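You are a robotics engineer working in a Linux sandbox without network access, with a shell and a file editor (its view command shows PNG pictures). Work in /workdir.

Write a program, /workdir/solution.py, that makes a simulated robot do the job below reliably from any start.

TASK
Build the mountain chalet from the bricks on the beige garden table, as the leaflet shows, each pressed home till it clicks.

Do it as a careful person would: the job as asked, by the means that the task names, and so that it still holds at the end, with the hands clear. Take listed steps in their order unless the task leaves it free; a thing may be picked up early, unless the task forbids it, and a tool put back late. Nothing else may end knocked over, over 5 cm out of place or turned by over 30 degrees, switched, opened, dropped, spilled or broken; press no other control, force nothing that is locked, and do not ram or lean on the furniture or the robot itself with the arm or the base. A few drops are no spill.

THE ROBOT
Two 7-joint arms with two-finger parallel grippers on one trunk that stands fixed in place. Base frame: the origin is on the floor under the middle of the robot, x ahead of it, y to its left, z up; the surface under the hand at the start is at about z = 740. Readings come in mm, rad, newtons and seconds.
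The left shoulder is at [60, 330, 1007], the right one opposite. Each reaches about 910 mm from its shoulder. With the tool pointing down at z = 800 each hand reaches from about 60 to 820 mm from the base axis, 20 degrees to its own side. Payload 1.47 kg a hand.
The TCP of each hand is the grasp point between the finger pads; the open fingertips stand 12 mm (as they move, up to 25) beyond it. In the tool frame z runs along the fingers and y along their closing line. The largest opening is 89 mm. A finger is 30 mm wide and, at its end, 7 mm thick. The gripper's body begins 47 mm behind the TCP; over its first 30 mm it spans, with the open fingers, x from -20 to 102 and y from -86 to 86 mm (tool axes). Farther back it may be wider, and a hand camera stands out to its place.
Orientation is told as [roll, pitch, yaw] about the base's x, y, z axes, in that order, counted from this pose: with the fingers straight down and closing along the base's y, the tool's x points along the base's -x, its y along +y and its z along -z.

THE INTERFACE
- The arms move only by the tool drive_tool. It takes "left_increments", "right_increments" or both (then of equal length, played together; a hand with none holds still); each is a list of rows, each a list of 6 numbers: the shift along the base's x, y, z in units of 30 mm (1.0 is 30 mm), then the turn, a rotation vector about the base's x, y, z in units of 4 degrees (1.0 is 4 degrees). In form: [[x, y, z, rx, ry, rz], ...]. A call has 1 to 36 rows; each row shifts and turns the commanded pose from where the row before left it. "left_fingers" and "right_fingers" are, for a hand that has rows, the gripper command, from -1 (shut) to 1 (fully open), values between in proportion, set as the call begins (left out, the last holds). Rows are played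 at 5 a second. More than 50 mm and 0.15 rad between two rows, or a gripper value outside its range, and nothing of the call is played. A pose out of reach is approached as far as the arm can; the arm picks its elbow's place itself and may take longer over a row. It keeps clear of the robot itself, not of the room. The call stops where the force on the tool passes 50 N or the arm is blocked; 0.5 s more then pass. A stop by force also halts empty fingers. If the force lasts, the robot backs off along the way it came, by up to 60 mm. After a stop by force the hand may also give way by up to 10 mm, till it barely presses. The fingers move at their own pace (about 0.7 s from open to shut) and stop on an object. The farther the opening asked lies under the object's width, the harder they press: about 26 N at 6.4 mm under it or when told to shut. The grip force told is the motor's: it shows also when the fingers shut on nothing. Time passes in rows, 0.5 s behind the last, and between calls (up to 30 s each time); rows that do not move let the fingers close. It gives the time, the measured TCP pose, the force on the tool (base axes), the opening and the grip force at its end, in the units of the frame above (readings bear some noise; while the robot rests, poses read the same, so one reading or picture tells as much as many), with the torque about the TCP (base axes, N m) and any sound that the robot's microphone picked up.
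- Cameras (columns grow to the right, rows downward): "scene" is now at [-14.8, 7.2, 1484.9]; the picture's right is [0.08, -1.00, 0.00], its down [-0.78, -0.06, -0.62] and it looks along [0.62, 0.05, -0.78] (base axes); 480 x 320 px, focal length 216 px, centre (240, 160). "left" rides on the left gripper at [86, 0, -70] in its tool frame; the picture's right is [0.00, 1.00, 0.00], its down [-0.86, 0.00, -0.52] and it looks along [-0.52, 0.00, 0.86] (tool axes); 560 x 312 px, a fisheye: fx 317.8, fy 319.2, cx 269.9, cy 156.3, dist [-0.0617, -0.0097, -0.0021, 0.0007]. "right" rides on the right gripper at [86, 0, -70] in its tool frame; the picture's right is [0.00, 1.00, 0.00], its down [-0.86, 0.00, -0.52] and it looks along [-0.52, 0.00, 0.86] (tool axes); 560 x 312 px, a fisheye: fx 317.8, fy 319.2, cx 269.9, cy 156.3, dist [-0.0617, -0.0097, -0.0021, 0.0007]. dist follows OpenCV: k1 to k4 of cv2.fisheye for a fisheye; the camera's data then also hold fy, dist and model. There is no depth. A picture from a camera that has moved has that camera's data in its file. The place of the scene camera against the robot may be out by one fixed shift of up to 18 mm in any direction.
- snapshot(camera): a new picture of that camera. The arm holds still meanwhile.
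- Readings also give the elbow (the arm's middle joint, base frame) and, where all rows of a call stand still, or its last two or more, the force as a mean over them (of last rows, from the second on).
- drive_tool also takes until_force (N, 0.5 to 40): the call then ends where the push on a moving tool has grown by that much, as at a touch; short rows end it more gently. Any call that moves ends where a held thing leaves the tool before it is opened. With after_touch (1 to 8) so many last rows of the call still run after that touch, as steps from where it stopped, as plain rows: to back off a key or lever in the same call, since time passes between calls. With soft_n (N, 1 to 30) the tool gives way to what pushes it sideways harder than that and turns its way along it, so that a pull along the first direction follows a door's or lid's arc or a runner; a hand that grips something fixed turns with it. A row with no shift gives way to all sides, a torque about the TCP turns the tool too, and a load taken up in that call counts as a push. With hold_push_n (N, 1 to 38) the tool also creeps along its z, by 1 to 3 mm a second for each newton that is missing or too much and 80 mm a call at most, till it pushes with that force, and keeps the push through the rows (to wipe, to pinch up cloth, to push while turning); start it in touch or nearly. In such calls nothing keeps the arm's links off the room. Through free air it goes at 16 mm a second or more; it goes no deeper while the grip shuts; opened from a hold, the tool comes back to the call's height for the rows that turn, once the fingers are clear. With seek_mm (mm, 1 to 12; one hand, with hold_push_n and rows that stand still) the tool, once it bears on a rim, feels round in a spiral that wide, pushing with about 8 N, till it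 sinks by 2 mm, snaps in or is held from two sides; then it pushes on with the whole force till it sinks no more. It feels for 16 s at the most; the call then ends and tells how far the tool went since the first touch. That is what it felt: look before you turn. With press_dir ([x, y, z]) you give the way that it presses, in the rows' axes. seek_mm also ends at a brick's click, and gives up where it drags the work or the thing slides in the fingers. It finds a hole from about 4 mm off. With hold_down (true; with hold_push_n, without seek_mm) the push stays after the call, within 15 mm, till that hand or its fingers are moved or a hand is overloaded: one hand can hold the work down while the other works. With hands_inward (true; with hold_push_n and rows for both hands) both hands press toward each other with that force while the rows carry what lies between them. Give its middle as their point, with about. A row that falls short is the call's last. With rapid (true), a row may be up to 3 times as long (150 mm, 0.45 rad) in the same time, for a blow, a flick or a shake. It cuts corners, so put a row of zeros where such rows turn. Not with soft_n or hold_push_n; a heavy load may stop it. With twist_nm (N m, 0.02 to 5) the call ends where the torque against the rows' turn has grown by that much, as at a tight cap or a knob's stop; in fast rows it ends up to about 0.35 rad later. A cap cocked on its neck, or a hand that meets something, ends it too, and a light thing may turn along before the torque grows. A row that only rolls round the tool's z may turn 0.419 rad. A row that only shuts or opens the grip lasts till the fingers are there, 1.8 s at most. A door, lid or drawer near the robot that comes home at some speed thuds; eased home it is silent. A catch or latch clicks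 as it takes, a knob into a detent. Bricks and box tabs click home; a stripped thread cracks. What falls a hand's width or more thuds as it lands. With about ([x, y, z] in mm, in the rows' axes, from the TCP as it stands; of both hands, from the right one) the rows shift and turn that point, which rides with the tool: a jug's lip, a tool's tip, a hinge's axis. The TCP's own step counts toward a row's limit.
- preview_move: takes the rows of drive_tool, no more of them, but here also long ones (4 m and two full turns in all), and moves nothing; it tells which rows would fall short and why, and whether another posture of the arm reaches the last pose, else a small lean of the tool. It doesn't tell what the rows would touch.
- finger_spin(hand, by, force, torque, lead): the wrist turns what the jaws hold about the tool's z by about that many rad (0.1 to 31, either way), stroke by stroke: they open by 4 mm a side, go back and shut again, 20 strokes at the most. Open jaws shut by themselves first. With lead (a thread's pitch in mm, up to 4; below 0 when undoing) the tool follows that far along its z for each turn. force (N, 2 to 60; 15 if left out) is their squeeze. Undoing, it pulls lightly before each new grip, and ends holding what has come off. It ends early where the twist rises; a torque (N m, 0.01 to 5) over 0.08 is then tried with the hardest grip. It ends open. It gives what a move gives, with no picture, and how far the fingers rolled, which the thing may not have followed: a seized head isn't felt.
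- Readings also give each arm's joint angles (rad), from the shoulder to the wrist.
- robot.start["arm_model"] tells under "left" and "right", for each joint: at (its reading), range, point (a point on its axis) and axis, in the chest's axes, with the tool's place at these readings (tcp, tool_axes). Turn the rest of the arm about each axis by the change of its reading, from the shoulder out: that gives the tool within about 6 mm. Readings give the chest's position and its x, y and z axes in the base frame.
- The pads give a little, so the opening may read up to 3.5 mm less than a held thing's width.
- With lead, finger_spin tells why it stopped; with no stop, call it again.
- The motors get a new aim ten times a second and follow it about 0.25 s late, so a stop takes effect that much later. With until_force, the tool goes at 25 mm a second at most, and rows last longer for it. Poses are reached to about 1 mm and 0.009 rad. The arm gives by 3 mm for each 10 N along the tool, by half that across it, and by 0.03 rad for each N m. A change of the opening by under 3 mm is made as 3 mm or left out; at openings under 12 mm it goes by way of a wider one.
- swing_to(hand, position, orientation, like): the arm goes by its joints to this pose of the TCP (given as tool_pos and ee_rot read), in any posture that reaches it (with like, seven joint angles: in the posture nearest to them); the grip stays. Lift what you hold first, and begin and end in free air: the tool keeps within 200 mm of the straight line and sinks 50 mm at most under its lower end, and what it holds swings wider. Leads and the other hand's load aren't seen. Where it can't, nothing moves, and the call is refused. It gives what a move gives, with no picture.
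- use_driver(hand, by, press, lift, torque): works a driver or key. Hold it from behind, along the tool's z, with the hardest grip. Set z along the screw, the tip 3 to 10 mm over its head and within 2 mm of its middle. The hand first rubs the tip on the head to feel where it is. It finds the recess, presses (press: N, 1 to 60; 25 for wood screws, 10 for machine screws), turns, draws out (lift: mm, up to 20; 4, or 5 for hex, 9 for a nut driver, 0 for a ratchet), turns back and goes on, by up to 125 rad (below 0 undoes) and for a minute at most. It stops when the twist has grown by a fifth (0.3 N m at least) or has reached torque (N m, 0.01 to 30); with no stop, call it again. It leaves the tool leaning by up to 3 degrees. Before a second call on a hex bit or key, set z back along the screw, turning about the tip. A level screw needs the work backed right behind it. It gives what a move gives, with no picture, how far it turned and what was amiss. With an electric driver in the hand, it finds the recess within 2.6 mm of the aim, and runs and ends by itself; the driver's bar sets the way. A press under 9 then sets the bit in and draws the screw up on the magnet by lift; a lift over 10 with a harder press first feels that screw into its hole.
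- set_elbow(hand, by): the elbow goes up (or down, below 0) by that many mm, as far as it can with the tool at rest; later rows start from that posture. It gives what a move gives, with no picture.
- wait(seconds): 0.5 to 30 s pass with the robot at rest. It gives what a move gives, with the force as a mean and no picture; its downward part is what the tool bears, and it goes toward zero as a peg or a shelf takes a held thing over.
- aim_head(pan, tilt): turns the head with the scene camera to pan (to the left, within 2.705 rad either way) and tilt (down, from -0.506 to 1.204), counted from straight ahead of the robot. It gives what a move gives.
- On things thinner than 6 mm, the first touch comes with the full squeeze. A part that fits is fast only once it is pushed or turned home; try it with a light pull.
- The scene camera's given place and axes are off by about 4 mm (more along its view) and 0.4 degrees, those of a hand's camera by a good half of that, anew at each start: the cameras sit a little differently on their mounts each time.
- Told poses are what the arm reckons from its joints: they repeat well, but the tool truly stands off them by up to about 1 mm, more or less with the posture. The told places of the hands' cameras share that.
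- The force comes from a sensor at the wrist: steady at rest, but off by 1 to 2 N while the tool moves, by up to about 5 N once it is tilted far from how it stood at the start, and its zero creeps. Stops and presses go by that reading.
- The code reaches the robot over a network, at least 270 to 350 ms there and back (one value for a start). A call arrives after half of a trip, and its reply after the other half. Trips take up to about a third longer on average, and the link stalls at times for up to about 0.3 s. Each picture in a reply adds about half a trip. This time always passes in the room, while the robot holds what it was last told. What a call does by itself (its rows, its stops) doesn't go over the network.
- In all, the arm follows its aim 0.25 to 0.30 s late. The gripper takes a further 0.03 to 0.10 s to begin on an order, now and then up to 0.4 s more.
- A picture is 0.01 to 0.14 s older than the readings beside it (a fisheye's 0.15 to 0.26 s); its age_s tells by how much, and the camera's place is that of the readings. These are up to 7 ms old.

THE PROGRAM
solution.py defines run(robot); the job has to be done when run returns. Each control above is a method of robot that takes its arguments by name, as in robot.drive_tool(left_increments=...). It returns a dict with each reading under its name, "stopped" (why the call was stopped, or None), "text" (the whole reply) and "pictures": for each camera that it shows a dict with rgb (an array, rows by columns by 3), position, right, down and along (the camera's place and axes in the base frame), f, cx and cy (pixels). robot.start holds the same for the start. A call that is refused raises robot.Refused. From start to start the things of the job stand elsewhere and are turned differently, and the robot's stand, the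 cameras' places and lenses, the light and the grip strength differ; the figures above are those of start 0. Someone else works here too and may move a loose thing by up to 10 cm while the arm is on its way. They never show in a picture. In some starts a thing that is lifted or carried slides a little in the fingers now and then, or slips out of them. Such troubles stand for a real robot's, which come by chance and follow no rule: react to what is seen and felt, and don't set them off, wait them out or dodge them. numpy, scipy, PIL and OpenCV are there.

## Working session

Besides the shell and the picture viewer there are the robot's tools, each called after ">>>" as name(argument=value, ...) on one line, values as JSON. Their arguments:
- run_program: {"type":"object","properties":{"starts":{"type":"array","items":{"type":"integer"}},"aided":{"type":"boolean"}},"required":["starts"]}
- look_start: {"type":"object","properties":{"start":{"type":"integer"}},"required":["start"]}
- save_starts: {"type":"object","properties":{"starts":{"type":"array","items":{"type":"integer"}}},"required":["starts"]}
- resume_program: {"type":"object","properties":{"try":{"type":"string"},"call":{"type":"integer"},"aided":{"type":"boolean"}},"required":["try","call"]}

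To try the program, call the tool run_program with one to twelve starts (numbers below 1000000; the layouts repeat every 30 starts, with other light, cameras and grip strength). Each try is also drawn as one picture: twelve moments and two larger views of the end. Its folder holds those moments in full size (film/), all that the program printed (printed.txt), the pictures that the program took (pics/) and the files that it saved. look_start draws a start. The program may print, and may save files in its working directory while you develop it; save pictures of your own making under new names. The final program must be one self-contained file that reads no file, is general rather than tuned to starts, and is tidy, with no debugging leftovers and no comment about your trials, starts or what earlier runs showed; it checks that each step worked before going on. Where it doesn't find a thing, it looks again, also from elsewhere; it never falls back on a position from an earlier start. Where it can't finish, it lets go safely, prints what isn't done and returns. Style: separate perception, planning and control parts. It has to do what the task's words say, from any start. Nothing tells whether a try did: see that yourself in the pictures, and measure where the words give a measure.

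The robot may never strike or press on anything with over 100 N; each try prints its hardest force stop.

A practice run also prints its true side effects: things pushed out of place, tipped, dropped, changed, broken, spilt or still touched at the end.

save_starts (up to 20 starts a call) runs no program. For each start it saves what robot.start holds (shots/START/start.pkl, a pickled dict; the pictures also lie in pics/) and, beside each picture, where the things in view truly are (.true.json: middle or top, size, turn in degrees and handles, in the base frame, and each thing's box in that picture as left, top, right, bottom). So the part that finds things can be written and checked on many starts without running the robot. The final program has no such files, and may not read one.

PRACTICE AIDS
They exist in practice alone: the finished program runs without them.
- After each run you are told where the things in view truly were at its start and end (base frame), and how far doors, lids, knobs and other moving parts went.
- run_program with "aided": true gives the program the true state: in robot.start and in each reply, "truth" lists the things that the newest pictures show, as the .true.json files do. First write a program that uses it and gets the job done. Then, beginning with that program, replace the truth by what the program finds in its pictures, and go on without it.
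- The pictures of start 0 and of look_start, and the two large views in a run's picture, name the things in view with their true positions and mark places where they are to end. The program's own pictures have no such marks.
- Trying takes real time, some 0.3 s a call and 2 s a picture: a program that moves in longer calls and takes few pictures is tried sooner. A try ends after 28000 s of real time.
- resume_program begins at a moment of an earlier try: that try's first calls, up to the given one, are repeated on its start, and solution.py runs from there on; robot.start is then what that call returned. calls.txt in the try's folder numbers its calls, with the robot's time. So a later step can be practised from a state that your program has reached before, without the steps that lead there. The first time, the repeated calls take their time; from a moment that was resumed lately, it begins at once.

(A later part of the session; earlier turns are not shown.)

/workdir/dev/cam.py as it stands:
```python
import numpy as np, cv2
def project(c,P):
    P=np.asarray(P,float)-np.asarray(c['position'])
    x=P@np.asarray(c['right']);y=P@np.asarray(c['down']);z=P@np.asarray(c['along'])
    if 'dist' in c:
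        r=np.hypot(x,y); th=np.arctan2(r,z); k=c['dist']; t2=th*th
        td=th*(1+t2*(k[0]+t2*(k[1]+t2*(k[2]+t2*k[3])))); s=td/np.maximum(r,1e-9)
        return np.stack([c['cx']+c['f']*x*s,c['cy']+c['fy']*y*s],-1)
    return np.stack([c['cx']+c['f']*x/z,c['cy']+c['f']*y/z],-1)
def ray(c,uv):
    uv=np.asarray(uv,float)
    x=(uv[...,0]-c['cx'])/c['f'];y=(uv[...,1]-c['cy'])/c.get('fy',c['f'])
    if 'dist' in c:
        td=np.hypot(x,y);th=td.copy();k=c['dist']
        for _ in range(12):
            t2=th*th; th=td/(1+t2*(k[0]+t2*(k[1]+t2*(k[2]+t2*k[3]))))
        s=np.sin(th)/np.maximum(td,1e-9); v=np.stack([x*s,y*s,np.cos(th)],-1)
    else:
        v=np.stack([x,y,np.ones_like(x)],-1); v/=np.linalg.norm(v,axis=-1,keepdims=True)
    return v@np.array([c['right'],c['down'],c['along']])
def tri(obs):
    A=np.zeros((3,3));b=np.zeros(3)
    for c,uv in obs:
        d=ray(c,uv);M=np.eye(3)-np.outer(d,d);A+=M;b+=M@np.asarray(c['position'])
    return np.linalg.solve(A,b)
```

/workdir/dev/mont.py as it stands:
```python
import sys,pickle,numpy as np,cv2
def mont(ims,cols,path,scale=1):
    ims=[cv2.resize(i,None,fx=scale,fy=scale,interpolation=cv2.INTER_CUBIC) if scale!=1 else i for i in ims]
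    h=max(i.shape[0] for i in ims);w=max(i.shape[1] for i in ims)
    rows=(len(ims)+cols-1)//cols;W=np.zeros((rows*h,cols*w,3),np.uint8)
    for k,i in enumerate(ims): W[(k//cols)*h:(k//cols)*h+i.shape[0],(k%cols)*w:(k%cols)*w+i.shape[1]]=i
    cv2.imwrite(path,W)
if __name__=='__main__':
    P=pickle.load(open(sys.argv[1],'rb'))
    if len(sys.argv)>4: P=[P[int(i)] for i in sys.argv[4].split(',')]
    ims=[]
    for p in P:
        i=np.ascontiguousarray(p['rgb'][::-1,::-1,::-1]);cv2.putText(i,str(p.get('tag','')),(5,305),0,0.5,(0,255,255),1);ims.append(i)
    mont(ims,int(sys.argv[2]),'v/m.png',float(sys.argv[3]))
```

View /workdir/v/m.png

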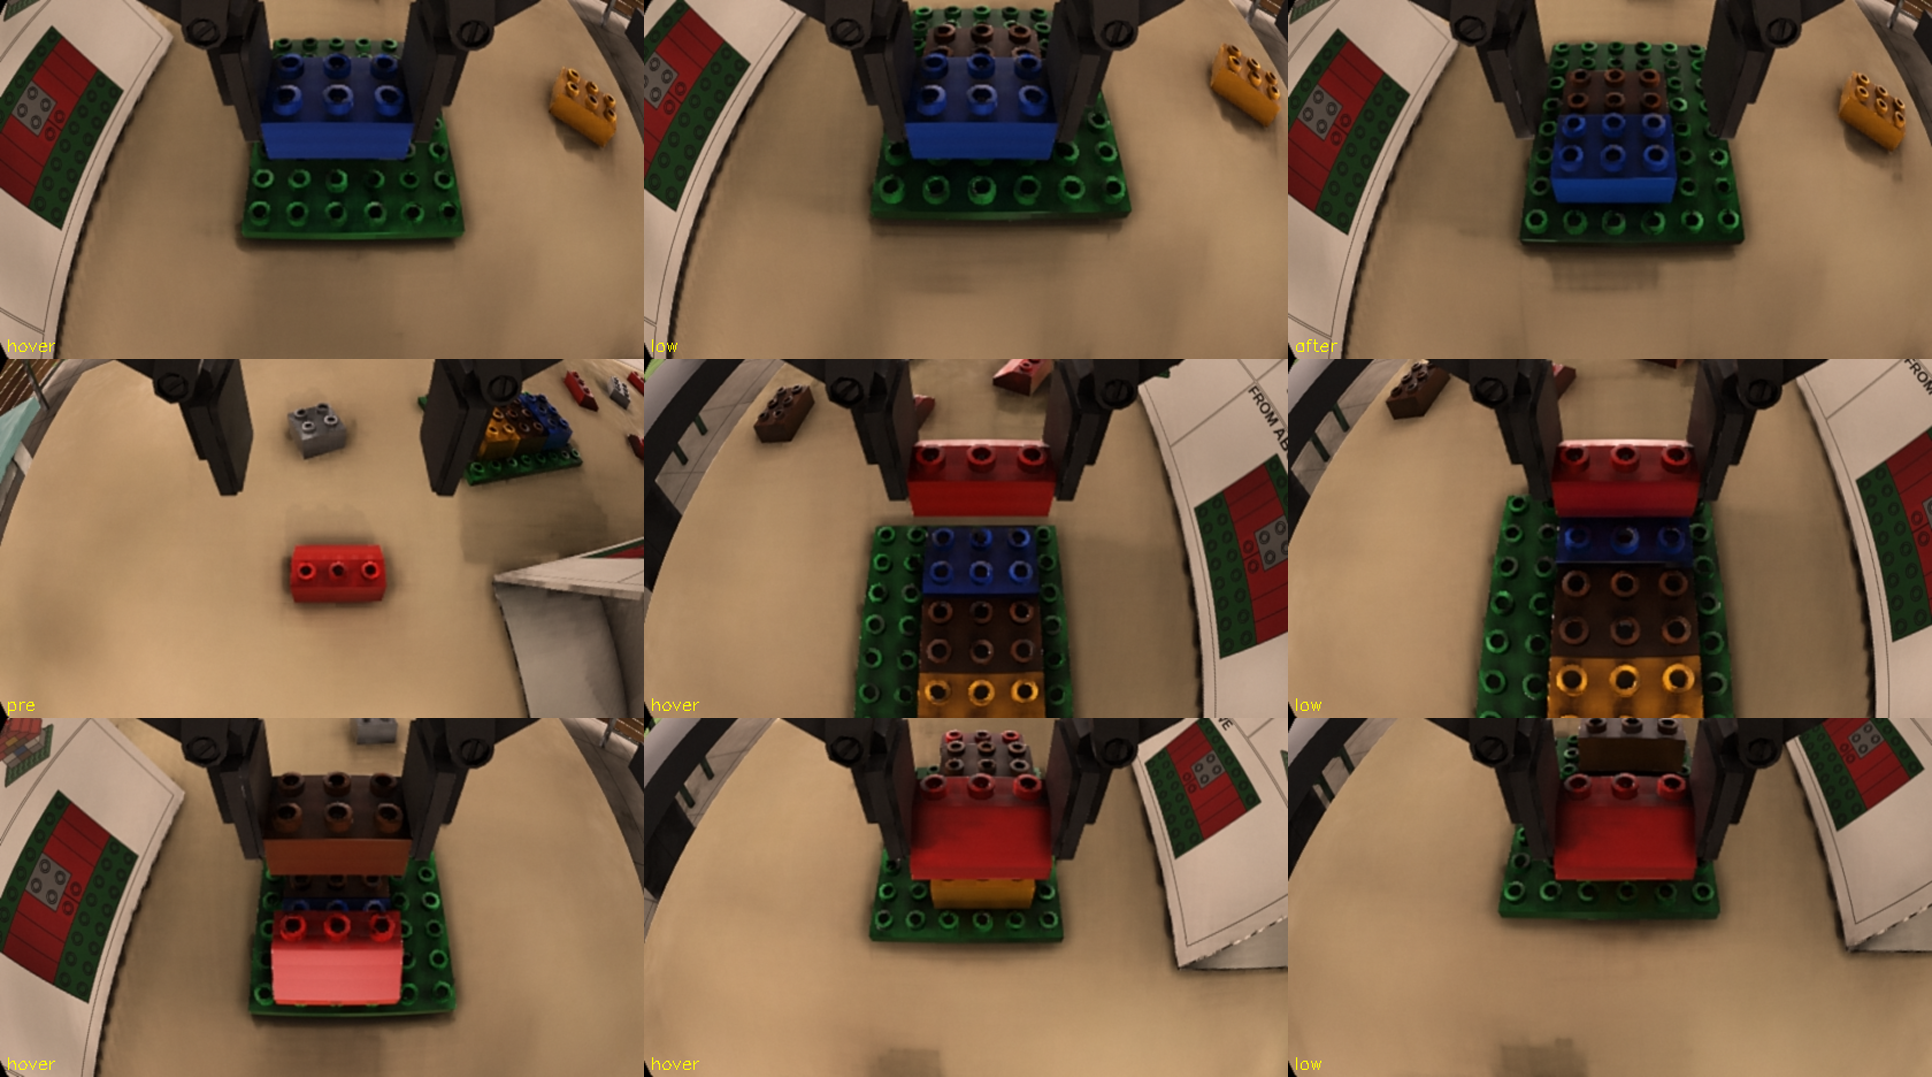

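```bash
cd /workdir
cat > dev/collect.py <<'EOF'
import numpy as np, pickle
from scipy.spatial.transform import Rotation as Rot
DOWN=np.diag([-1.,1,-1])
def TR(h,lean=0): return Rot.from_euler('yz',[-lean,h],degrees=True).as_matrix()@DOWN
def wrap(a): return (a+180)%360-180
PICS=[];LOG=[]
class Arm:
    def __init__(s,robot,side):
        s.r=robot;s.side=side;s.S=np.array([60,330 if side=='left' else -330]);s.last=robot.start
        s.p=np.array(robot.start[side+'_tool_pos']);s.lean=0
        q7=np.degrees(robot.start[side+'_joint angles'][6])*(1 if side=='left' else -1)
        tw=wrap(0-s.az(s.p)-180); tw+=360*round((q7-tw)/360); s.h=tw+s.az(s.p)+180
    def az(s,p): return np.degrees(np.arctan2(p[1]-s.S[1],p[0]-s.S[0]))
    def go(s,p,h,lean=0,fingers=None):
        p=np.array(p,float); h=wrap(h-s.az(p)-180)+s.az(p)+180
        n=int(np.ceil(max(np.linalg.norm(p-s.p)/40,(abs(h-s.h)+abs(lean-s.lean))/7.5,1)))
        rows=[]
        for i in range(n):
            a=TR(s.h+(h-s.h)*i/n,s.lean+(lean-s.lean)*i/n);b=TR(s.h+(h-s.h)*(i+1)/n,s.lean+(lean-s.lean)*(i+1)/n)
            rows.append(list((p-s.p)/n/30)+list(np.degrees(Rot.from_matrix(b@a.T).as_rotvec())/4))
        rows+=[[0]*6]*2
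        for i in range(0,len(rows),36):
            k={s.side+'_increments':rows[i:i+36]}
            if fingers is not None:k[s.side+'_fingers']=fingers
            o=s.r.drive_tool(**k)
        s.last=o;m=np.array(o[s.side+'_tool_pos']);R=Rot.from_euler('xyz',o[s.side+'_ee_rot']).as_matrix()@DOWN
        e=np.degrees(Rot.from_matrix(R@TR(h,lean).T).magnitude())
        LOG.append((s.side,p,h,lean,m,e,o[s.side+'_joint angles'],o[s.side+'_elbow'],o['stopped'],o['t']))
        if np.linalg.norm(m-p)>3 or e>1 or o['stopped']:
            print('SHORT',s.side,p.round(),round(h),m,round(e,1),o[s.side+'_joint angles'],o['stopped'],[l for l in o['text'].split('\n') if 'short' in l])
            p=m;h+=wrap(np.degrees(o[s.side+'_ee_rot'][2])-h)
        s.p,s.h,s.lean=p,h,lean
    def snap(s,tag,cam=None):
        o=s.r.snapshot(camera=cam or s.side);p=dict(o['pictures'][cam or s.side])
        p.update(tag=tag,hand=s.side,tool=(s.last[s.side+'_tool_pos'],s.last[s.side+'_ee_rot']),opening=s.last[s.side+'_opening'],truth=o.get('truth'),joints=s.last[s.side+'_joint angles']);PICS.append(p)
        for t in o['truth']: TH[(t['name'],tuple(t['centre']))]=t
TH={}
def run(robot):
    for t in robot.start['truth']: TH[(t['name'],tuple(t['centre']))]=t
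    L,R=Arm(robot,'left'),Arm(robot,'right')
    def park(A,sg): A.go([300,sg*480,1000],sg*75)
    park(L,1);park(R,-1)
    L.snap('scene','scene')
    for A,sg in((L,1),(R,-1)):
        A.go([400,sg*370,1030],sg*35);A.snap('survey')
        A.go([430,sg*110,1030],0);A.snap('survey')
        park(A,sg)
    pl=[t for t in TH.values() if 'plate' in t['name']][-1];c=np.array(pl['centre'][:2])
    A,sg=(L,1) if c[1]>0 else (R,-1)
    az=A.az(c);D=np.linalg.norm(c-A.S)
    for d,z,off in((40,880,0),(40,825,20),(90,830,0),(140,840,45),(-140,840,45),(-90,870,10),(-40,830,0)):
        h=az+sg*d;dirn=np.array([np.cos(np.radians(h)),np.sin(np.radians(h))])
        p=c+dirn*off; q=p-A.S; p=A.S+q*min(1,705/np.linalg.norm(q))
        A.go([*p,z],h);A.snap('plate')
    A.go([*A.p[:2],900],A.h);park(A,sg)
    B=[t for t in TH.values() if 'plate' not in t['name']]
    for A,sg in((L,1),(R,-1)):
        mine=[t for t in B if t['centre'][1]*sg>0 and np.linalg.norm(t['centre'][:2]-A.S)<660]
        mine.sort(key=lambda t:-sg*t['centre'][1])
        for t in mine[:5]:
            c=np.array(t['centre'][:2]);h=t['yaw']+(0 if 'sloped' in t['name'] else 90)
            if abs(wrap(h-A.az(c)-180))>(110 if c[0]<620 else 0) and abs(wrap(h-A.az(c)))<(90 if c[0]<620 else 20): h+=180
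            A.go([*c,860],h,fingers=0.45);A.snap('close')
        A.go([*A.p[:2],900],A.h);park(A,sg)
    st={k:v for k,v in robot.start.items()}
    pickle.dump(dict(pics=PICS,log=LOG,things=list(TH.values()),start=st),open('data.pkl','wb'))
    print(len(PICS),len(TH))
EOF
cp dev/collect.py solution.py
```

```text
(no output)
```

>>> run_program(starts=[31,33,35,37,54,56], aided=true)

```text
start 31: the program ran to its end; ended at 119 s after 51 calls; force stops 0; side effects: none; picture: runs/011_start31/film.png
truly, at the start (base frame, mm): green base plate middle [553.0, -91.0, 745.0], turned -103.0 degrees; grey two-by-three brick middle [675.0, -83.0, 752.0], turned 78.0 degrees; brown two-by-three brick middle [537.0, -444.0, 752.0], turned -14.0 degrees; grey two-by-three brick middle [643.0, 330.0, 752.0], turned -145.0 degrees; white two-by-three brick middle [685.0, 259.0, 752.0], turned -35.0 degrees; blue two-by-three brick middle [671.0, -3.0, 752.0], turned -119.0 degrees; white two-by-three brick middle [645.0, 126.0, 752.0], turned -98.0 degrees; brown two-by-three brick middle [601.0, 205.0, 752.0], turned -53.0 degrees; brown two-by-three brick middle [710.0, -251.0, 752.0], turned -57.0 degrees; red two-by-three sloped brick middle [570.0, -205.0, 752.0], turned 81.0 degrees; red two-by-three sloped brick middle [541.0, 49.0, 752.0], turned -91.0 degrees; yellow two-by-three brick middle [646.0, -445.0, 752.0], turned -82.0 degrees; red two-by-three sloped brick middle [586.0, 131.0, 752.0], turned -5.0 degrees; red two-by-three sloped brick middle [477.0, 254.0, 752.0], turned 165.0 degrees; red two-by-three sloped brick middle [757.0, -139.0, 752.0], turned -112.0 degrees; red two-by-three sloped brick middle [768.0, 252.0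, 752.0], turned -147.0 degrees
truly, at the end (base frame, mm): green base plate middle [553.0, -91.0, 745.0], turned -103.0 degrees; grey two-by-three brick middle [675.0, -83.0, 752.0], turned 78.0 degrees; brown two-by-three brick middle [537.0, -444.0, 752.0], turned -14.0 degrees; grey two-by-three brick middle [643.0, 330.0, 752.0], turned -145.0 degrees; white two-by-three brick middle [685.0, 259.0, 752.0], turned -35.0 degrees; blue two-by-three brick middle [671.0, -3.0, 752.0], turned -119.0 degrees; white two-by-three brick middle [645.0, 126.0, 752.0], turned -98.0 degrees; brown two-by-three brick middle [601.0, 205.0, 752.0], turned -53.0 degrees; brown two-by-three brick middle [710.0, -251.0, 752.0], turned -57.0 degrees; red two-by-three sloped brick middle [570.0, -205.0, 752.0], turned 81.0 degrees; red two-by-three sloped brick middle [541.0, 49.0, 752.0], turned -91.0 degrees; yellow two-by-three brick middle [646.0, -445.0, 752.0], turned -82.0 degrees; red two-by-three sloped brick middle [586.0, 131.0, 752.0], turned -5.0 degrees; red two-by-three sloped brick middle [477.0, 254.0, 752.0], turned 165.0 degrees; red two-by-three sloped brick middle [757.0, -139.0, 752.0], turned -112.0 degrees; red two-by-three sloped brick middle [768.0, 252.0, 752.0], turned -147.0 degrees
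21 16

start 33: the program ran to its end; ended at 117 s after 53 calls; force stops 0; side effects: none; picture: runs/011_start33/film.png
truly, at the start (base frame, mm): green base plate middle [505.0, -211.0, 745.0], turned -126.0 degrees; grey two-by-three brick middle [720.0, -92.0, 752.0], turned 70.0 degrees; brown two-by-three brick middle [459.0, -432.0, 752.0], turned 52.0 degrees; grey two-by-three brick middle [621.0, -79.0, 752.0], turned 72.0 degrees; white two-by-three brick middle [780.0, 340.0, 752.0], turned 40.0 degrees; blue two-by-three brick middle [727.0, -306.0, 752.0], turned 119.0 degrees; white two-by-three brick middle [471.0, 65.0, 752.0], turned 8.0 degrees; brown two-by-three brick middle [655.0, 275.0, 752.0], turned 170.0 degrees; brown two-by-three brick middle [653.0, -294.0, 752.0], turned 89.0 degrees; red two-by-three sloped brick middle [789.0, -314.0, 752.0], turned 7.0 degrees; red two-by-three sloped brick middle [658.0, 404.0, 752.0], turned -65.0 degrees; yellow two-by-three brick middle [663.0, -174.0, 752.0], turned -129.0 degrees; red two-by-three sloped brick middle [561.0, 293.0, 752.0], turned 29.0 degrees; red two-by-three sloped brick middle [534.0, 199.0, 752.0], turned -73.0 degrees; red two-by-three sloped brick middle [476.0, -341.0, 752.0], turned -173.0 degrees; red two-by-three sloped brick middle [494.0, -74.0, 752.0], turned -12.0 degrees
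truly, at the end (base frame, mm): green base plate middle [505.0, -211.0, 745.0], turned -126.0 degrees; grey two-by-three brick middle [720.0, -92.0, 752.0], turned 70.0 degrees; brown two-by-three brick middle [459.0, -432.0, 752.0], turned 52.0 degrees; grey two-by-three brick middle [621.0, -79.0, 752.0], turned 72.0 degrees; white two-by-three brick middle [780.0, 340.0, 752.0], turned 40.0 degrees; blue two-by-three brick middle [727.0, -306.0, 752.0], turned 119.0 degrees; white two-by-three brick middle [471.0, 65.0, 752.0], turned 8.0 degrees; brown two-by-three brick middle [655.0, 275.0, 752.0], turned 170.0 degrees; brown two-by-three brick middle [653.0, -294.0, 752.0], turned 89.0 degrees; red two-by-three sloped brick middle [789.0, -314.0, 752.0], turned 7.0 degrees; red two-by-three sloped brick middle [658.0, 404.0, 752.0], turned -65.0 degrees; yellow two-by-three brick middle [663.0, -174.0, 752.0], turned -129.0 degrees; red two-by-three sloped brick middle [561.0, 293.0, 752.0], turned 29.0 degrees; red two-by-three sloped brick middle [534.0, 199.0, 752.0], turned -73.0 degrees; red two-by-three sloped brick middle [476.0, -341.0, 752.0], turned -173.0 degrees; red two-by-three sloped brick middle [494.0, -74.0, 752.0], turned -12.0 degrees
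SHORT left [471.  65. 860.] 98 [468.5  67.  858.4] 0.4 [-0.438, 0.382, 1.066, 2.119, -0.435, 0.876, -0.552] None []
22 16

start 35: the program ran to its end; ended at 114 s after 52 calls; force stops 0; side effects: none; picture: runs/011_start35/film.png
truly, at the start (base frame, mm): green base plate middle [633.0, 57.0, 745.0], turned 160.0 degrees; grey two-by-three brick middle [579.0, 474.0, 752.0], turned 72.0 degrees; brown two-by-three brick middle [619.0, -117.0, 752.0], turned 172.0 degrees; grey two-by-three brick middle [700.0, 505.0, 752.0], turned 149.0 degrees; white two-by-three brick middle [808.0, 317.0, 752.0], turned 95.0 degrees; blue two-by-three brick middle [435.0, -45.0, 752.0], turned 27.0 degrees; white two-by-three brick middle [473.0, 217.0, 752.0], turned 145.0 degrees; brown two-by-three brick middle [713.0, 442.0, 752.0], turned -9.0 degrees; brown two-by-three brick middle [603.0, -193.0, 752.0], turned 124.0 degrees; red two-by-three sloped brick middle [482.0, 101.0, 752.0], turned -28.0 degrees; red two-by-three sloped brick middle [724.0, 270.0, 752.0], turned -85.0 degrees; yellow two-by-three brick middle [713.0, -161.0, 752.0], turned 177.0 degrees; red two-by-three sloped brick middle [623.0, 380.0, 752.0], turned 125.0 degrees; red two-by-three sloped brick middle [625.0, 267.0, 752.0], turned 75.0 degrees; red two-by-three sloped brick middle [452.0, -186.0, 752.0], turned 19.0 degrees; red two-by-three sloped brick middle [654.0, 174.0, 752.0], turned 157.0 degrees
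truly, at the end (base frame, mm): green base plate middle [633.0, 57.0, 745.0], turned 160.0 degrees; grey two-by-three brick middle [579.0, 474.0, 752.0], turned 72.0 degrees; brown two-by-three brick middle [619.0, -117.0, 752.0], turned 172.0 degrees; grey two-by-three brick middle [700.0, 505.0, 752.0], turned 149.0 degrees; white two-by-three brick middle [808.0, 317.0, 752.0], turned 95.0 degrees; blue two-by-three brick middle [435.0, -45.0, 752.0], turned 27.0 degrees; white two-by-three brick middle [473.0, 217.0, 752.0], turned 145.0 degrees; brown two-by-three brick middle [713.0, 442.0, 752.0], turned -9.0 degrees; brown two-by-three brick middle [603.0, -193.0, 752.0], turned 124.0 degrees; red two-by-three sloped brick middle [482.0, 101.0, 752.0], turned -28.0 degrees; red two-by-three sloped brick middle [724.0, 270.0, 752.0], turned -85.0 degrees; yellow two-by-three brick middle [713.0, -161.0, 752.0], turned 177.0 degrees; red two-by-three sloped brick middle [623.0, 380.0, 752.0], turned 125.0 degrees; red two-by-three sloped brick middle [625.0, 267.0, 752.0], turned 75.0 degrees; red two-by-three sloped brick middle [452.0, -186.0, 752.0], turned 19.0 degrees; red two-by-three sloped brick middle [654.0, 174.0, 752.0], turned 157.0 degrees
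SHORT left [ 300.  480. 1000.] 75 [298.8 482.1 997.8] 0.6 [2.159, 0.721, -2.82, 2.532, 0.225, 1.311, -2.637] None []
21 16

start 37: the program ran to its end; ended at 115 s after 48 calls; force stops 0; side effects: none; picture: runs/011_start37/film.png
truly, at the start (base frame, mm): green base plate middle [719.0, 129.0, 745.0], turned -94.0 degrees; grey two-by-three brick middle [618.0, 212.0, 752.0], turned 162.0 degrees; brown two-by-three brick middle [605.0, -110.0, 752.0], turned -94.0 degrees; grey two-by-three brick middle [638.0, 401.0, 752.0], turned 113.0 degrees; white two-by-three brick middle [763.0, 419.0, 752.0], turned -26.0 degrees; blue two-by-three brick middle [776.0, -7.0, 752.0], turned 136.0 degrees; white two-by-three brick middle [585.0, 1.0, 752.0], turned -165.0 degrees; brown two-by-three brick middle [669.0, 315.0, 752.0], turned -56.0 degrees; brown two-by-three brick middle [858.0, -273.0, 752.0], turned 39.0 degrees; red two-by-three sloped brick middle [688.0, -38.0, 752.0], turned -60.0 degrees; red two-by-three sloped brick middle [523.0, 214.0, 752.0], turned -24.0 degrees; yellow two-by-three brick middle [778.0, -83.0, 752.0], turned 16.0 degrees; red two-by-three sloped brick middle [740.0, 269.0, 752.0], turned -103.0 degrees; red two-by-three sloped brick middle [633.0, 520.0, 752.0], turned -11.0 degrees; red two-by-three sloped brick middle [605.0, -183.0, 752.0], turned 88.0 degrees; red two-by-three sloped brick middle [620.0, 72.0, 752.0], turned 87.0 degrees
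truly, at the end (base frame, mm): green base plate middle [719.0, 129.0, 745.0], turned -94.0 degrees; grey two-by-three brick middle [618.0, 212.0, 752.0], turned 162.0 degrees; brown two-by-three brick middle [605.0, -110.0, 752.0], turned -94.0 degrees; grey two-by-three brick middle [638.0, 401.0, 752.0], turned 113.0 degrees; white two-by-three brick middle [763.0, 419.0, 752.0], turned -26.0 degrees; blue two-by-three brick middle [776.0, -7.0, 752.0], turned 136.0 degrees; white two-by-three brick middle [585.0, 1.0, 752.0], turned -165.0 degrees; brown two-by-three brick middle [669.0, 315.0, 752.0], turned -56.0 degrees; brown two-by-three brick middle [858.0, -273.0, 752.0], turned 39.0 degrees; red two-by-three sloped brick middle [688.0, -38.0, 752.0], turned -60.0 degrees; red two-by-three sloped brick middle [523.0, 214.0, 752.0], turned -24.0 degrees; yellow two-by-three brick middle [778.0, -83.0, 752.0], turned 16.0 degrees; red two-by-three sloped brick middle [740.0, 269.0, 752.0], turned -103.0 degrees; red two-by-three sloped brick middle [633.0, 520.0, 752.0], turned -11.0 degrees; red two-by-three sloped brick middle [605.0, -183.0, 752.0], turned 88.0 degrees; red two-by-three sloped brick middle [620.0, 72.0, 752.0], turned 87.0 degrees
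SHORT left [523. 214. 860.] 156 [521.8 215.9 857.5] 0.3 [0.81, 0.195, -0.583, 2.176, 0.154, 0.805, -0.293] None []
19 16

start 54: the program ran to its end; ended at 102 s after 48 calls; force stops 0; side effects: none; picture: runs/011_start54/film.png
truly, at the start (base frame, mm): green base plate middle [727.0, 18.0, 745.0], turned -70.0 degrees; grey two-by-three brick middle [898.0, 341.0, 752.0], turned 169.0 degrees; brown two-by-three brick middle [517.0, 55.0, 752.0], turned 94.0 degrees; grey two-by-three brick middle [600.0, 288.0, 752.0], turned -43.0 degrees; white two-by-three brick middle [525.0, 281.0, 752.0], turned -47.0 degrees; blue two-by-three brick middle [696.0, -104.0, 752.0], turned 102.0 degrees; white two-by-three brick middle [506.0, 403.0, 752.0], turned 59.0 degrees; brown two-by-three brick middle [681.0, 406.0, 752.0], turned -88.0 degrees; brown two-by-three brick middle [548.0, -90.0, 752.0], turned 159.0 degrees; red two-by-three sloped brick middle [737.0, -225.0, 752.0], turned 136.0 degrees; red two-by-three sloped brick middle [646.0, 185.0, 752.0], turned -104.0 degrees; yellow two-by-three brick middle [733.0, -298.0, 752.0], turned 148.0 degrees; red two-by-three sloped brick middle [744.0, 324.0, 752.0], turned 81.0 degrees; red two-by-three sloped brick middle [756.0, 457.0, 752.0], turned -23.0 degrees; red two-by-three sloped brick middle [580.0, -244.0, 752.0], turned 64.0 degrees; red two-by-three sloped brick middle [689.0, 259.0, 752.0], turned -136.0 degrees
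truly, at the end (base frame, mm): green base plate middle [727.0, 18.0, 745.0], turned -70.0 degrees; grey two-by-three brick middle [898.0, 341.0, 752.0], turned 169.0 degrees; brown two-by-three brick middle [517.0, 55.0, 752.0], turned 94.0 degrees; grey two-by-three brick middle [600.0, 288.0, 752.0], turned -43.0 degrees; white two-by-three brick middle [525.0, 281.0, 752.0], turned -47.0 degrees; blue two-by-three brick middle [696.0, -104.0, 752.0], turned 102.0 degrees; white two-by-three brick middle [506.0, 403.0, 752.0], turned 59.0 degrees; brown two-by-three brick middle [681.0, 406.0, 752.0], turned -88.0 degrees; brown two-by-three brick middle [548.0, -90.0, 752.0], turned 159.0 degrees; red two-by-three sloped brick middle [737.0, -225.0, 752.0], turned 136.0 degrees; red two-by-three sloped brick middle [646.0, 185.0, 752.0], turned -104.0 degrees; yellow two-by-three brick middle [733.0, -298.0, 752.0], turned 148.0 degrees; red two-by-three sloped brick middle [744.0, 324.0, 752.0], turned 81.0 degrees; red two-by-three sloped brick middle [756.0, 457.0, 752.0], turned -23.0 degrees; red two-by-three sloped brick middle [580.0, -244.0, 752.0], turned 64.0 degrees; red two-by-three sloped brick middle [689.0, 259.0, 752.0], turned -136.0 degrees
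19 16

start 56: the program ran to its end; ended at 112 s after 53 calls; force stops 0; side effects: none; picture: runs/011_start56/film.png
truly, at the start (base frame, mm): green base plate middle [688.0, 125.0, 745.0], turned 87.0 degrees; grey two-by-three brick middle [680.0, 258.0, 752.0], turned 123.0 degrees; brown two-by-three brick middle [532.0, -73.0, 752.0], turned -24.0 degrees; grey two-by-three brick middle [498.0, 331.0, 752.0], turned 88.0 degrees; white two-by-three brick middle [661.0, 10.0, 752.0], turned -119.0 degrees; blue two-by-three brick middle [618.0, -155.0, 752.0], turned -2.0 degrees; white two-by-three brick middle [876.0, 388.0, 752.0], turned -15.0 degrees; brown two-by-three brick middle [438.0, 85.0, 752.0], turned -68.0 degrees; brown two-by-three brick middle [596.0, -243.0, 752.0], turned -167.0 degrees; red two-by-three sloped brick middle [704.0, -238.0, 752.0], turned 108.0 degrees; red two-by-three sloped brick middle [489.0, 230.0, 752.0], turned -99.0 degrees; yellow two-by-three brick middle [466.0, -78.0, 752.0], turned 101.0 degrees; red two-by-three sloped brick middle [621.0, 326.0, 752.0], turned 101.0 degrees; red two-by-three sloped brick middle [527.0, 501.0, 752.0], turned 67.0 degrees; red two-by-three sloped brick middle [607.0, -66.0, 752.0], turned 143.0 degrees; red two-by-three sloped brick middle [478.0, 5.0, 752.0], turned 143.0 degrees
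truly, at the end (base frame, mm): green base plate middle [688.0, 125.0, 745.0], turned 87.0 degrees; grey two-by-three brick middle [680.0, 258.0, 752.0], turned 123.0 degrees; brown two-by-three brick middle [532.0, -73.0, 752.0], turned -24.0 degrees; grey two-by-three brick middle [498.0, 331.0, 752.0], turned 88.0 degrees; white two-by-three brick middle [661.0, 10.0, 752.0], turned -119.0 degrees; blue two-by-three brick middle [618.0, -155.0, 752.0], turned -2.0 degrees; white two-by-three brick middle [876.0, 388.0, 752.0], turned -15.0 degrees; brown two-by-three brick middle [438.0, 85.0, 752.0], turned -68.0 degrees; brown two-by-three brick middle [596.0, -243.0, 752.0], turned -167.0 degrees; red two-by-three sloped brick middle [704.0, -238.0, 752.0], turned 108.0 degrees; red two-by-three sloped brick middle [489.0, 230.0, 752.0], turned -99.0 degrees; yellow two-by-three brick middle [466.0, -78.0, 752.0], turned 101.0 degrees; red two-by-three sloped brick middle [621.0, 326.0, 752.0], turned 101.0 degrees; red two-by-three sloped brick middle [527.0, 501.0, 752.0], turned 67.0 degrees; red two-by-three sloped brick middle [607.0, -66.0, 752.0], turned 143.0 degrees; red two-by-three sloped brick middle [478.0, 5.0, 752.0], turned 143.0 degrees
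22 16
```

```bash
ls /workdir/runs
```

```text
002_start1
004_start0
005_start0
006_start0
007_start0
008_start0
009_start0
010_start0
011_start31
011_start33
011_start35
011_start37
011_start54
011_start56
```

```bash
cd /workdir
python3 - <<'EOF'
import sys;sys.path.insert(0,'dev')
from mont import *
ims=[]
for s in (33,37,54):
    D=pickle.load(open(f'runs/011_start{s}/data.pkl','rb'))
    ims+=[np.ascontiguousarray(p['rgb'][::-1,::-1,::-1]) for p in D['pics'][1:5]]
ims=[ims[i+4*j] for i in range(4) for j in range(3)]
mont(ims,3,'v/m.png')
EOF
```

```text
(no output)
```

View /workdir/v/m.png

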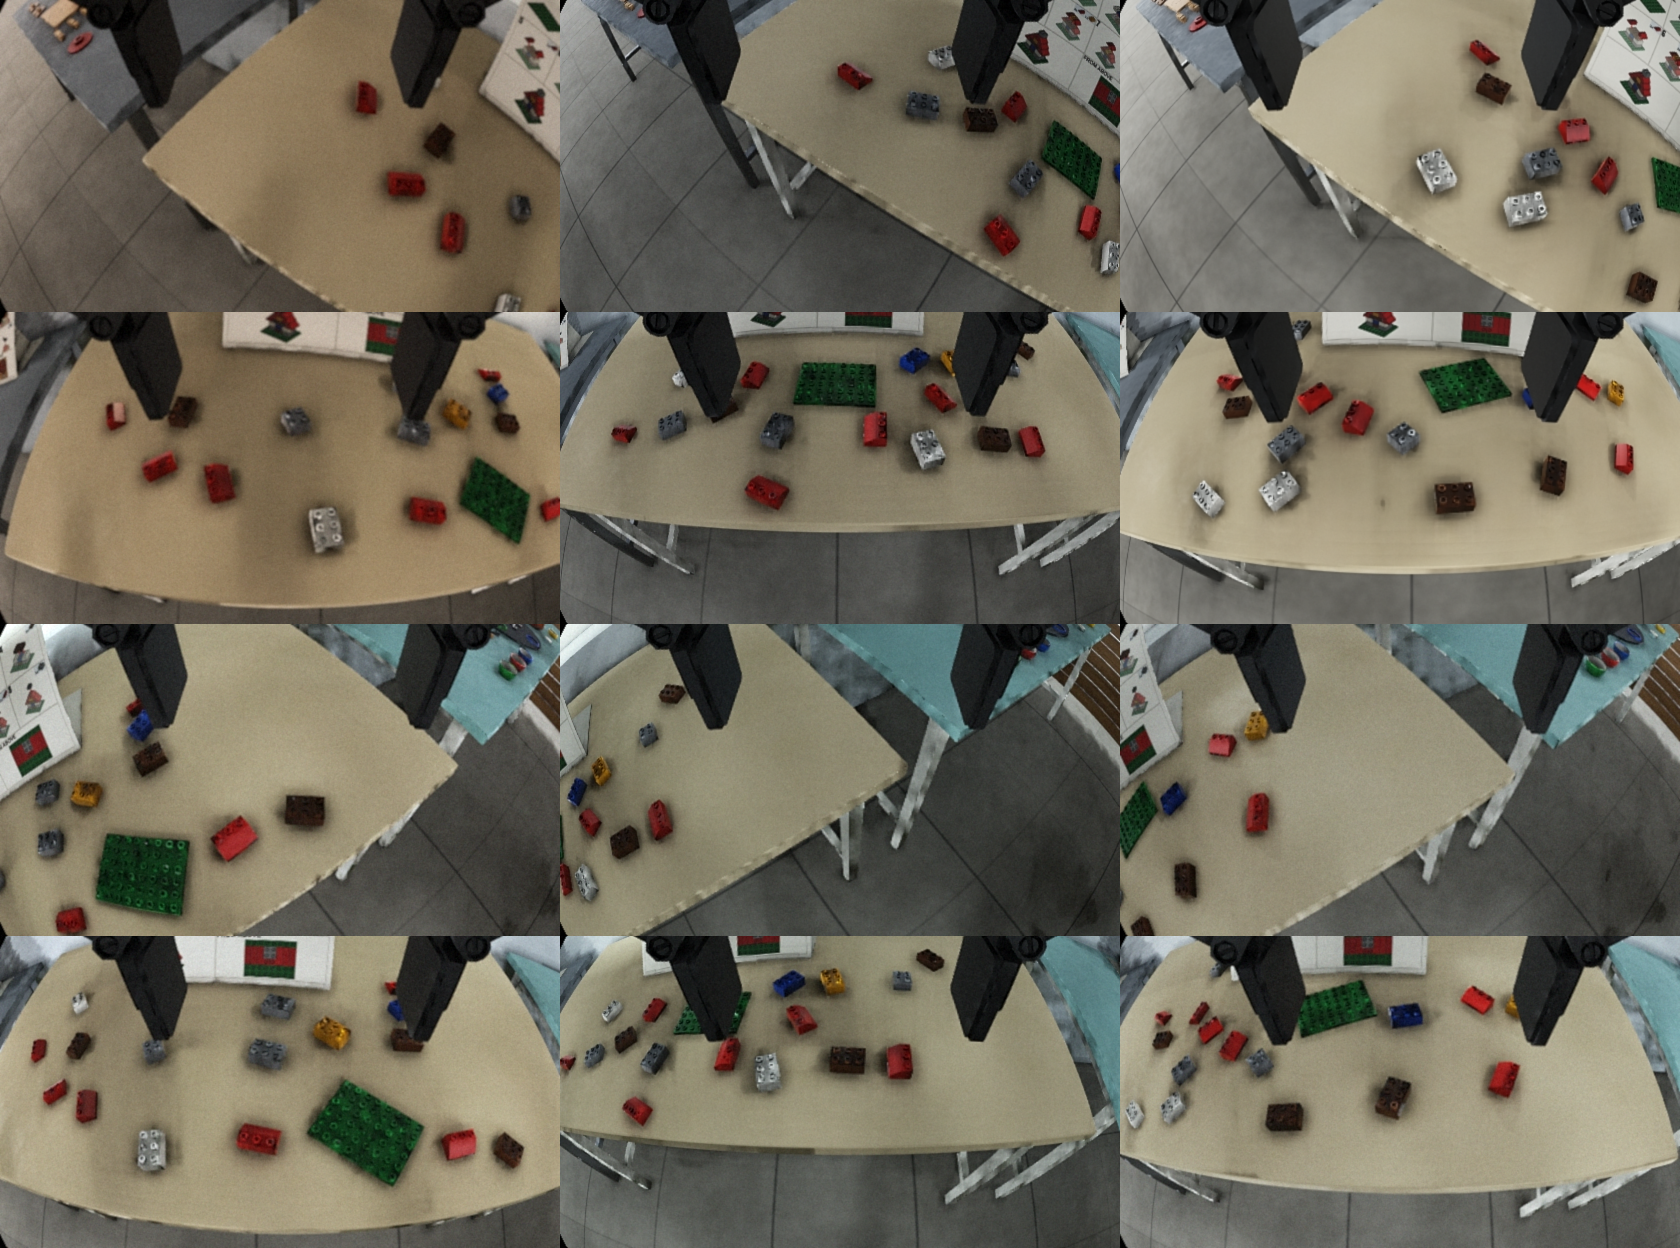

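```bash
cd /workdir; cat > dev/colstat.py <<'EOF'
import sys;sys.path.insert(0,'dev')
from cam import *;import pickle,json,glob
from scipy.spatial.transform import Rotation as Rot
np.set_printoptions(precision=3,suppress=True,linewidth=170)
items=[]
for f in sorted(glob.glob('runs/011_start*/data.pkl')):
    D=pickle.load(open(f,'rb'))
    for p in D['pics'][1:]: items.append((f,p,D['things']))
    for h in('left','right'):
        X=[];Rr=[]
        for p in D['pics'][1:]:
            if p['hand']!=h: continue
            R=Rot.from_euler('xyz',p['tool'][1]).as_matrix()@np.diag([-1.,1,-1])
            X.append(R.T@(p['position']-p['tool'][0])); C=R.T@np.array([p['right'],p['down'],p['along']]).T
            Rr.append(Rot.from_matrix(C).as_euler('xyz',degrees=True))
        print(f[10:17],h,np.mean(X,0),np.std(X,0),np.mean(Rr,0),np.std(Rr,0))
for s in range(30):
    d=pickle.load(open(f'shots/{s}/start.pkl','rb'))
    for c in('left','right'):
        items.append((s,d['pictures'][c],json.load(open(f'shots/{s}/pics/000_{c}.true.json'))['things']))
S={};tabs=[]
U,V=np.meshgrid(np.arange(560),np.arange(312))
for f,p,T in items:
    r=ray(p,np.stack([U,V],-1)[::4,::4]);X=p['position']+r*((740-p['position'][2])/r[...,2:])
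    m=(r[...,2]<0)&(X[...,0]>480)&(X[...,0]<720)&(abs(X[...,1])<450)&(V[::4,::4]<190)
    if m.sum()<100: continue
    im=cv2.GaussianBlur(p['rgb'].astype(np.float32),(0,0),0.8)
    tab=np.median(im[::4,::4][m],0);tabs.append([*np.log(tab[[0,2]]/tab[1]),tab[1]])
    L=np.log((im+8)/(tab+8));F=np.stack([L[...,0]-L[...,1],L[...,2]-L[...,1],L.mean(-1)],-1)
    occ=np.zeros((312,560),np.uint8)
    for t in T:
        a=np.radians(t['yaw']);ex=np.array([np.cos(a),np.sin(a),0]);ey=np.array([-np.sin(a),np.cos(a),0]);c=np.array(t['centre']);sx,sy,sz=t['size']
        def hull(k,kz):
            uv=project(p,np.array([c+ex*i*(sx/2+k)+ey*j*(sy/2+k)+[0,0,l*max(sz/2+kz,1)] for i in(-1,1) for j in(-1,1) for l in(-1,1)]));return uv
        uv=hull(4,3)
        if np.abs(uv).max()>2000: continue
        cv2.fillConvexPoly(occ,cv2.convexHull(uv.astype(np.int32)),1)
        uv=hull(-6,-7)
        if uv.min()<0 or uv[:,0].max()>559 or uv[:,1].max()>185: continue
        mm=np.zeros((312,560),np.uint8);cv2.fillConvexPoly(mm,cv2.convexHull(uv.astype(np.int32)),1)
        px=F[mm>0]; S.setdefault(t['name'].split()[0],[]).append(px)
    S.setdefault('table',[]).append(F[::4,::4][m&(occ[::4,::4]==0)])
tabs=np.array(tabs);print('table',np.percentile(tabs,[0,5,50,95,100],axis=0))
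for k,v in S.items():
    med=np.array([np.median(x,0) for x in v]);al=np.vstack([x[np.random.randint(len(x),size=200)] for x in v])
    print(k,len(v),'median-of-blob 0/2/50/98/100');print(np.percentile(med,[0,2,50,98,100],axis=0).T);print(' px 2/10/90/98',np.percentile(al,[2,10,90,98],axis=0).T.tolist().__repr__()[:0],np.percentile(al,[2,10,90,98],axis=0).T.ravel())
img=np.full((800,1000,3),255,np.uint8)
col=dict(table=(120,170,200),red=(0,0,255),blue=(255,0,0),green=(0,160,0),yellow=(0,200,255),brown=(20,50,100),grey=(90,90,90),white=(255,0,255))
for k,v in S.items():
    al=np.vstack([x[np.random.randint(len(x),size=6000//len(v))] for x in v])
    for a in al: cv2.circle(img,(int(400+a[0]*250),int(450-a[1]*250)),1,col[k],-1)
for g in np.arange(-1.5,2.5,.5):
    cv2.line(img,(int(400+g*250),0),(int(400+g*250),800),(200,200,200));cv2.line(img,(0,int(450-g*250)),(1000,int(450-g*250)),(200,200,200))
cv2.imwrite('v/m.png',img)
EOF
python3 dev/colstat.py
```

```text
tart31/ left [ 85.716  -0.099 -70.653] [0.451 0.261 0.157] [-31.142  -0.012  89.978] [0.02  0.028 0.039]
tart31/ right [ 85.569  -0.055 -69.882] [0.41  0.389 0.133] [-31.153   0.005  89.942] [0.038 0.047 0.05 ]
tart33/ left [ 85.652  -0.18  -70.615] [0.344 0.65  0.134] [-31.143   0.022  89.883] [0.044 0.055 0.038]
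tart33/ right [ 85.692   0.046 -69.931] [0.318 0.35  0.174] [-31.131   0.002  89.903] [0.067 0.05  0.046]
tart35/ left [ 85.77    0.029 -70.563] [0.296 0.265 0.203] [-31.14   -0.005  90.05 ] [0.096 0.089 0.035]
tart35/ right [ 85.523   0.144 -70.045] [0.339 0.322 0.125] [-31.142  -0.048  90.039] [0.108 0.065 0.047]
tart37/ left [ 85.58    0.029 -70.636] [0.431 0.306 0.145] [-31.136  -0.004  89.92 ] [0.063 0.048 0.044]
tart37/ right [ 85.549   0.01  -69.962] [0.292 0.388 0.367] [-31.154  -0.022  89.948] [0.035 0.025 0.043]
tart54/ left [ 85.736   0.11  -70.693] [0.387 0.431 0.267] [-31.146   0.008  90.034] [0.048 0.049 0.044]
tart54/ right [ 85.611   0.113 -69.725] [0.308 0.208 0.158] [-31.144  -0.001  90.031] [0.065 0.038 0.038]
tart56/ left [ 85.616  -0.063 -70.586] [0.328 0.258 0.213] [-31.14   -0.006  89.984] [0.097 0.081 0.04 ]
tart56/ right [ 85.766  -0.046 -69.908] [0.399 0.401 0.201] [-31.162   0.002  90.051] [0.072 0.084 0.043]
table [[ -0.089  -0.395  66.837]
 [  0.031  -0.306  83.733]
 [  0.085  -0.216 119.091]
 [  0.163  -0.158 154.665]
 [  0.241  -0.084 170.38 ]]
white 78 median-of-blob 0/2/50/98/100
[[-0.129 -0.124 -0.094 -0.071 -0.064]
 [ 0.145  0.146  0.179  0.192  0.202]
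 [-0.132 -0.093  0.05   0.286  0.311]]
 px 2/10/90/98  [-0.129 -0.113 -0.074 -0.06   0.132  0.151  0.195  0.209 -0.47  -0.219  0.31   0.452]
brown 115 median-of-blob 0/2/50/98/100
[[ 0.093  0.11   0.235  0.31   0.358]
 [-0.131 -0.121 -0.019  0.111  0.184]
 [-1.697 -1.627 -1.396 -1.059 -0.64 ]]
 px 2/10/90/98  [ 0.06   0.12   0.331  0.386 -0.18  -0.125  0.091  0.147 -1.848 -1.659 -1.081 -0.785]
red 275 median-of-blob 0/2/50/98/100
[[ 0.325  0.501  1.12   1.482  1.524]
 [ 0.051  0.094  0.168  0.235  0.301]
 [-1.269 -1.165 -0.836  0.004  0.107]]
 px 2/10/90/98  [ 0.165  0.602  1.418  1.541  0.014  0.087  0.224  0.246 -1.52  -1.275 -0.259  0.079]
table 178 median-of-blob 0/2/50/98/100
[[-0.068 -0.036 -0.007  0.051  0.146]
 [-0.032 -0.013  0.002  0.061  0.143]
 [-0.     0.004  0.06   0.384  0.533]]
 px 2/10/90/98  [-0.05  -0.026  0.016  0.054 -0.03  -0.015  0.025  0.115 -0.443 -0.144  0.243  0.429]
green 24 median-of-blob 0/2/50/98/100
[[-1.037 -1.019 -0.919 -0.791 -0.773]
 [-0.463 -0.447 -0.382 -0.311 -0.305]
 [-1.38  -1.357 -1.235 -0.935 -0.846]]
 px 2/10/90/98  [-1.196 -1.082 -0.713 -0.571 -0.542 -0.481 -0.252 -0.152 -1.702 -1.48  -0.899 -0.54 ]
grey 84 median-of-blob 0/2/50/98/100
[[-0.167 -0.155 -0.132 -0.085  0.023]
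 [ 0.133  0.211  0.246  0.264  0.267]
 [-0.944 -0.889 -0.629 -0.301 -0.241]]
 px 2/10/90/98  [-0.175 -0.157 -0.1   -0.049  0.158  0.213  0.268  0.283 -1.204 -0.967 -0.286 -0.042]
blue 36 median-of-blob 0/2/50/98/100
[[-0.597 -0.579 -0.459 -0.293 -0.2  ]
 [ 0.785  0.792  0.992  1.09   1.11 ]
 [-1.398 -1.392 -1.206 -0.695 -0.656]]
 px 2/10/90/98  [-0.728 -0.634 -0.3   -0.191  0.678  0.788  1.117  1.174 -1.689 -1.451 -0.746 -0.486]
yellow 36 median-of-blob 0/2/50/98/100
[[ 0.248  0.262  0.314  0.346  0.348]
 [-1.108 -1.082 -0.92  -0.684 -0.634]
 [-0.973 -0.939 -0.738 -0.375 -0.327]]
 px 2/10/90/98  [ 0.177  0.246  0.362  0.4   -1.335 -1.172 -0.632 -0.414 -1.354 -1.05  -0.381 -0.152]
```

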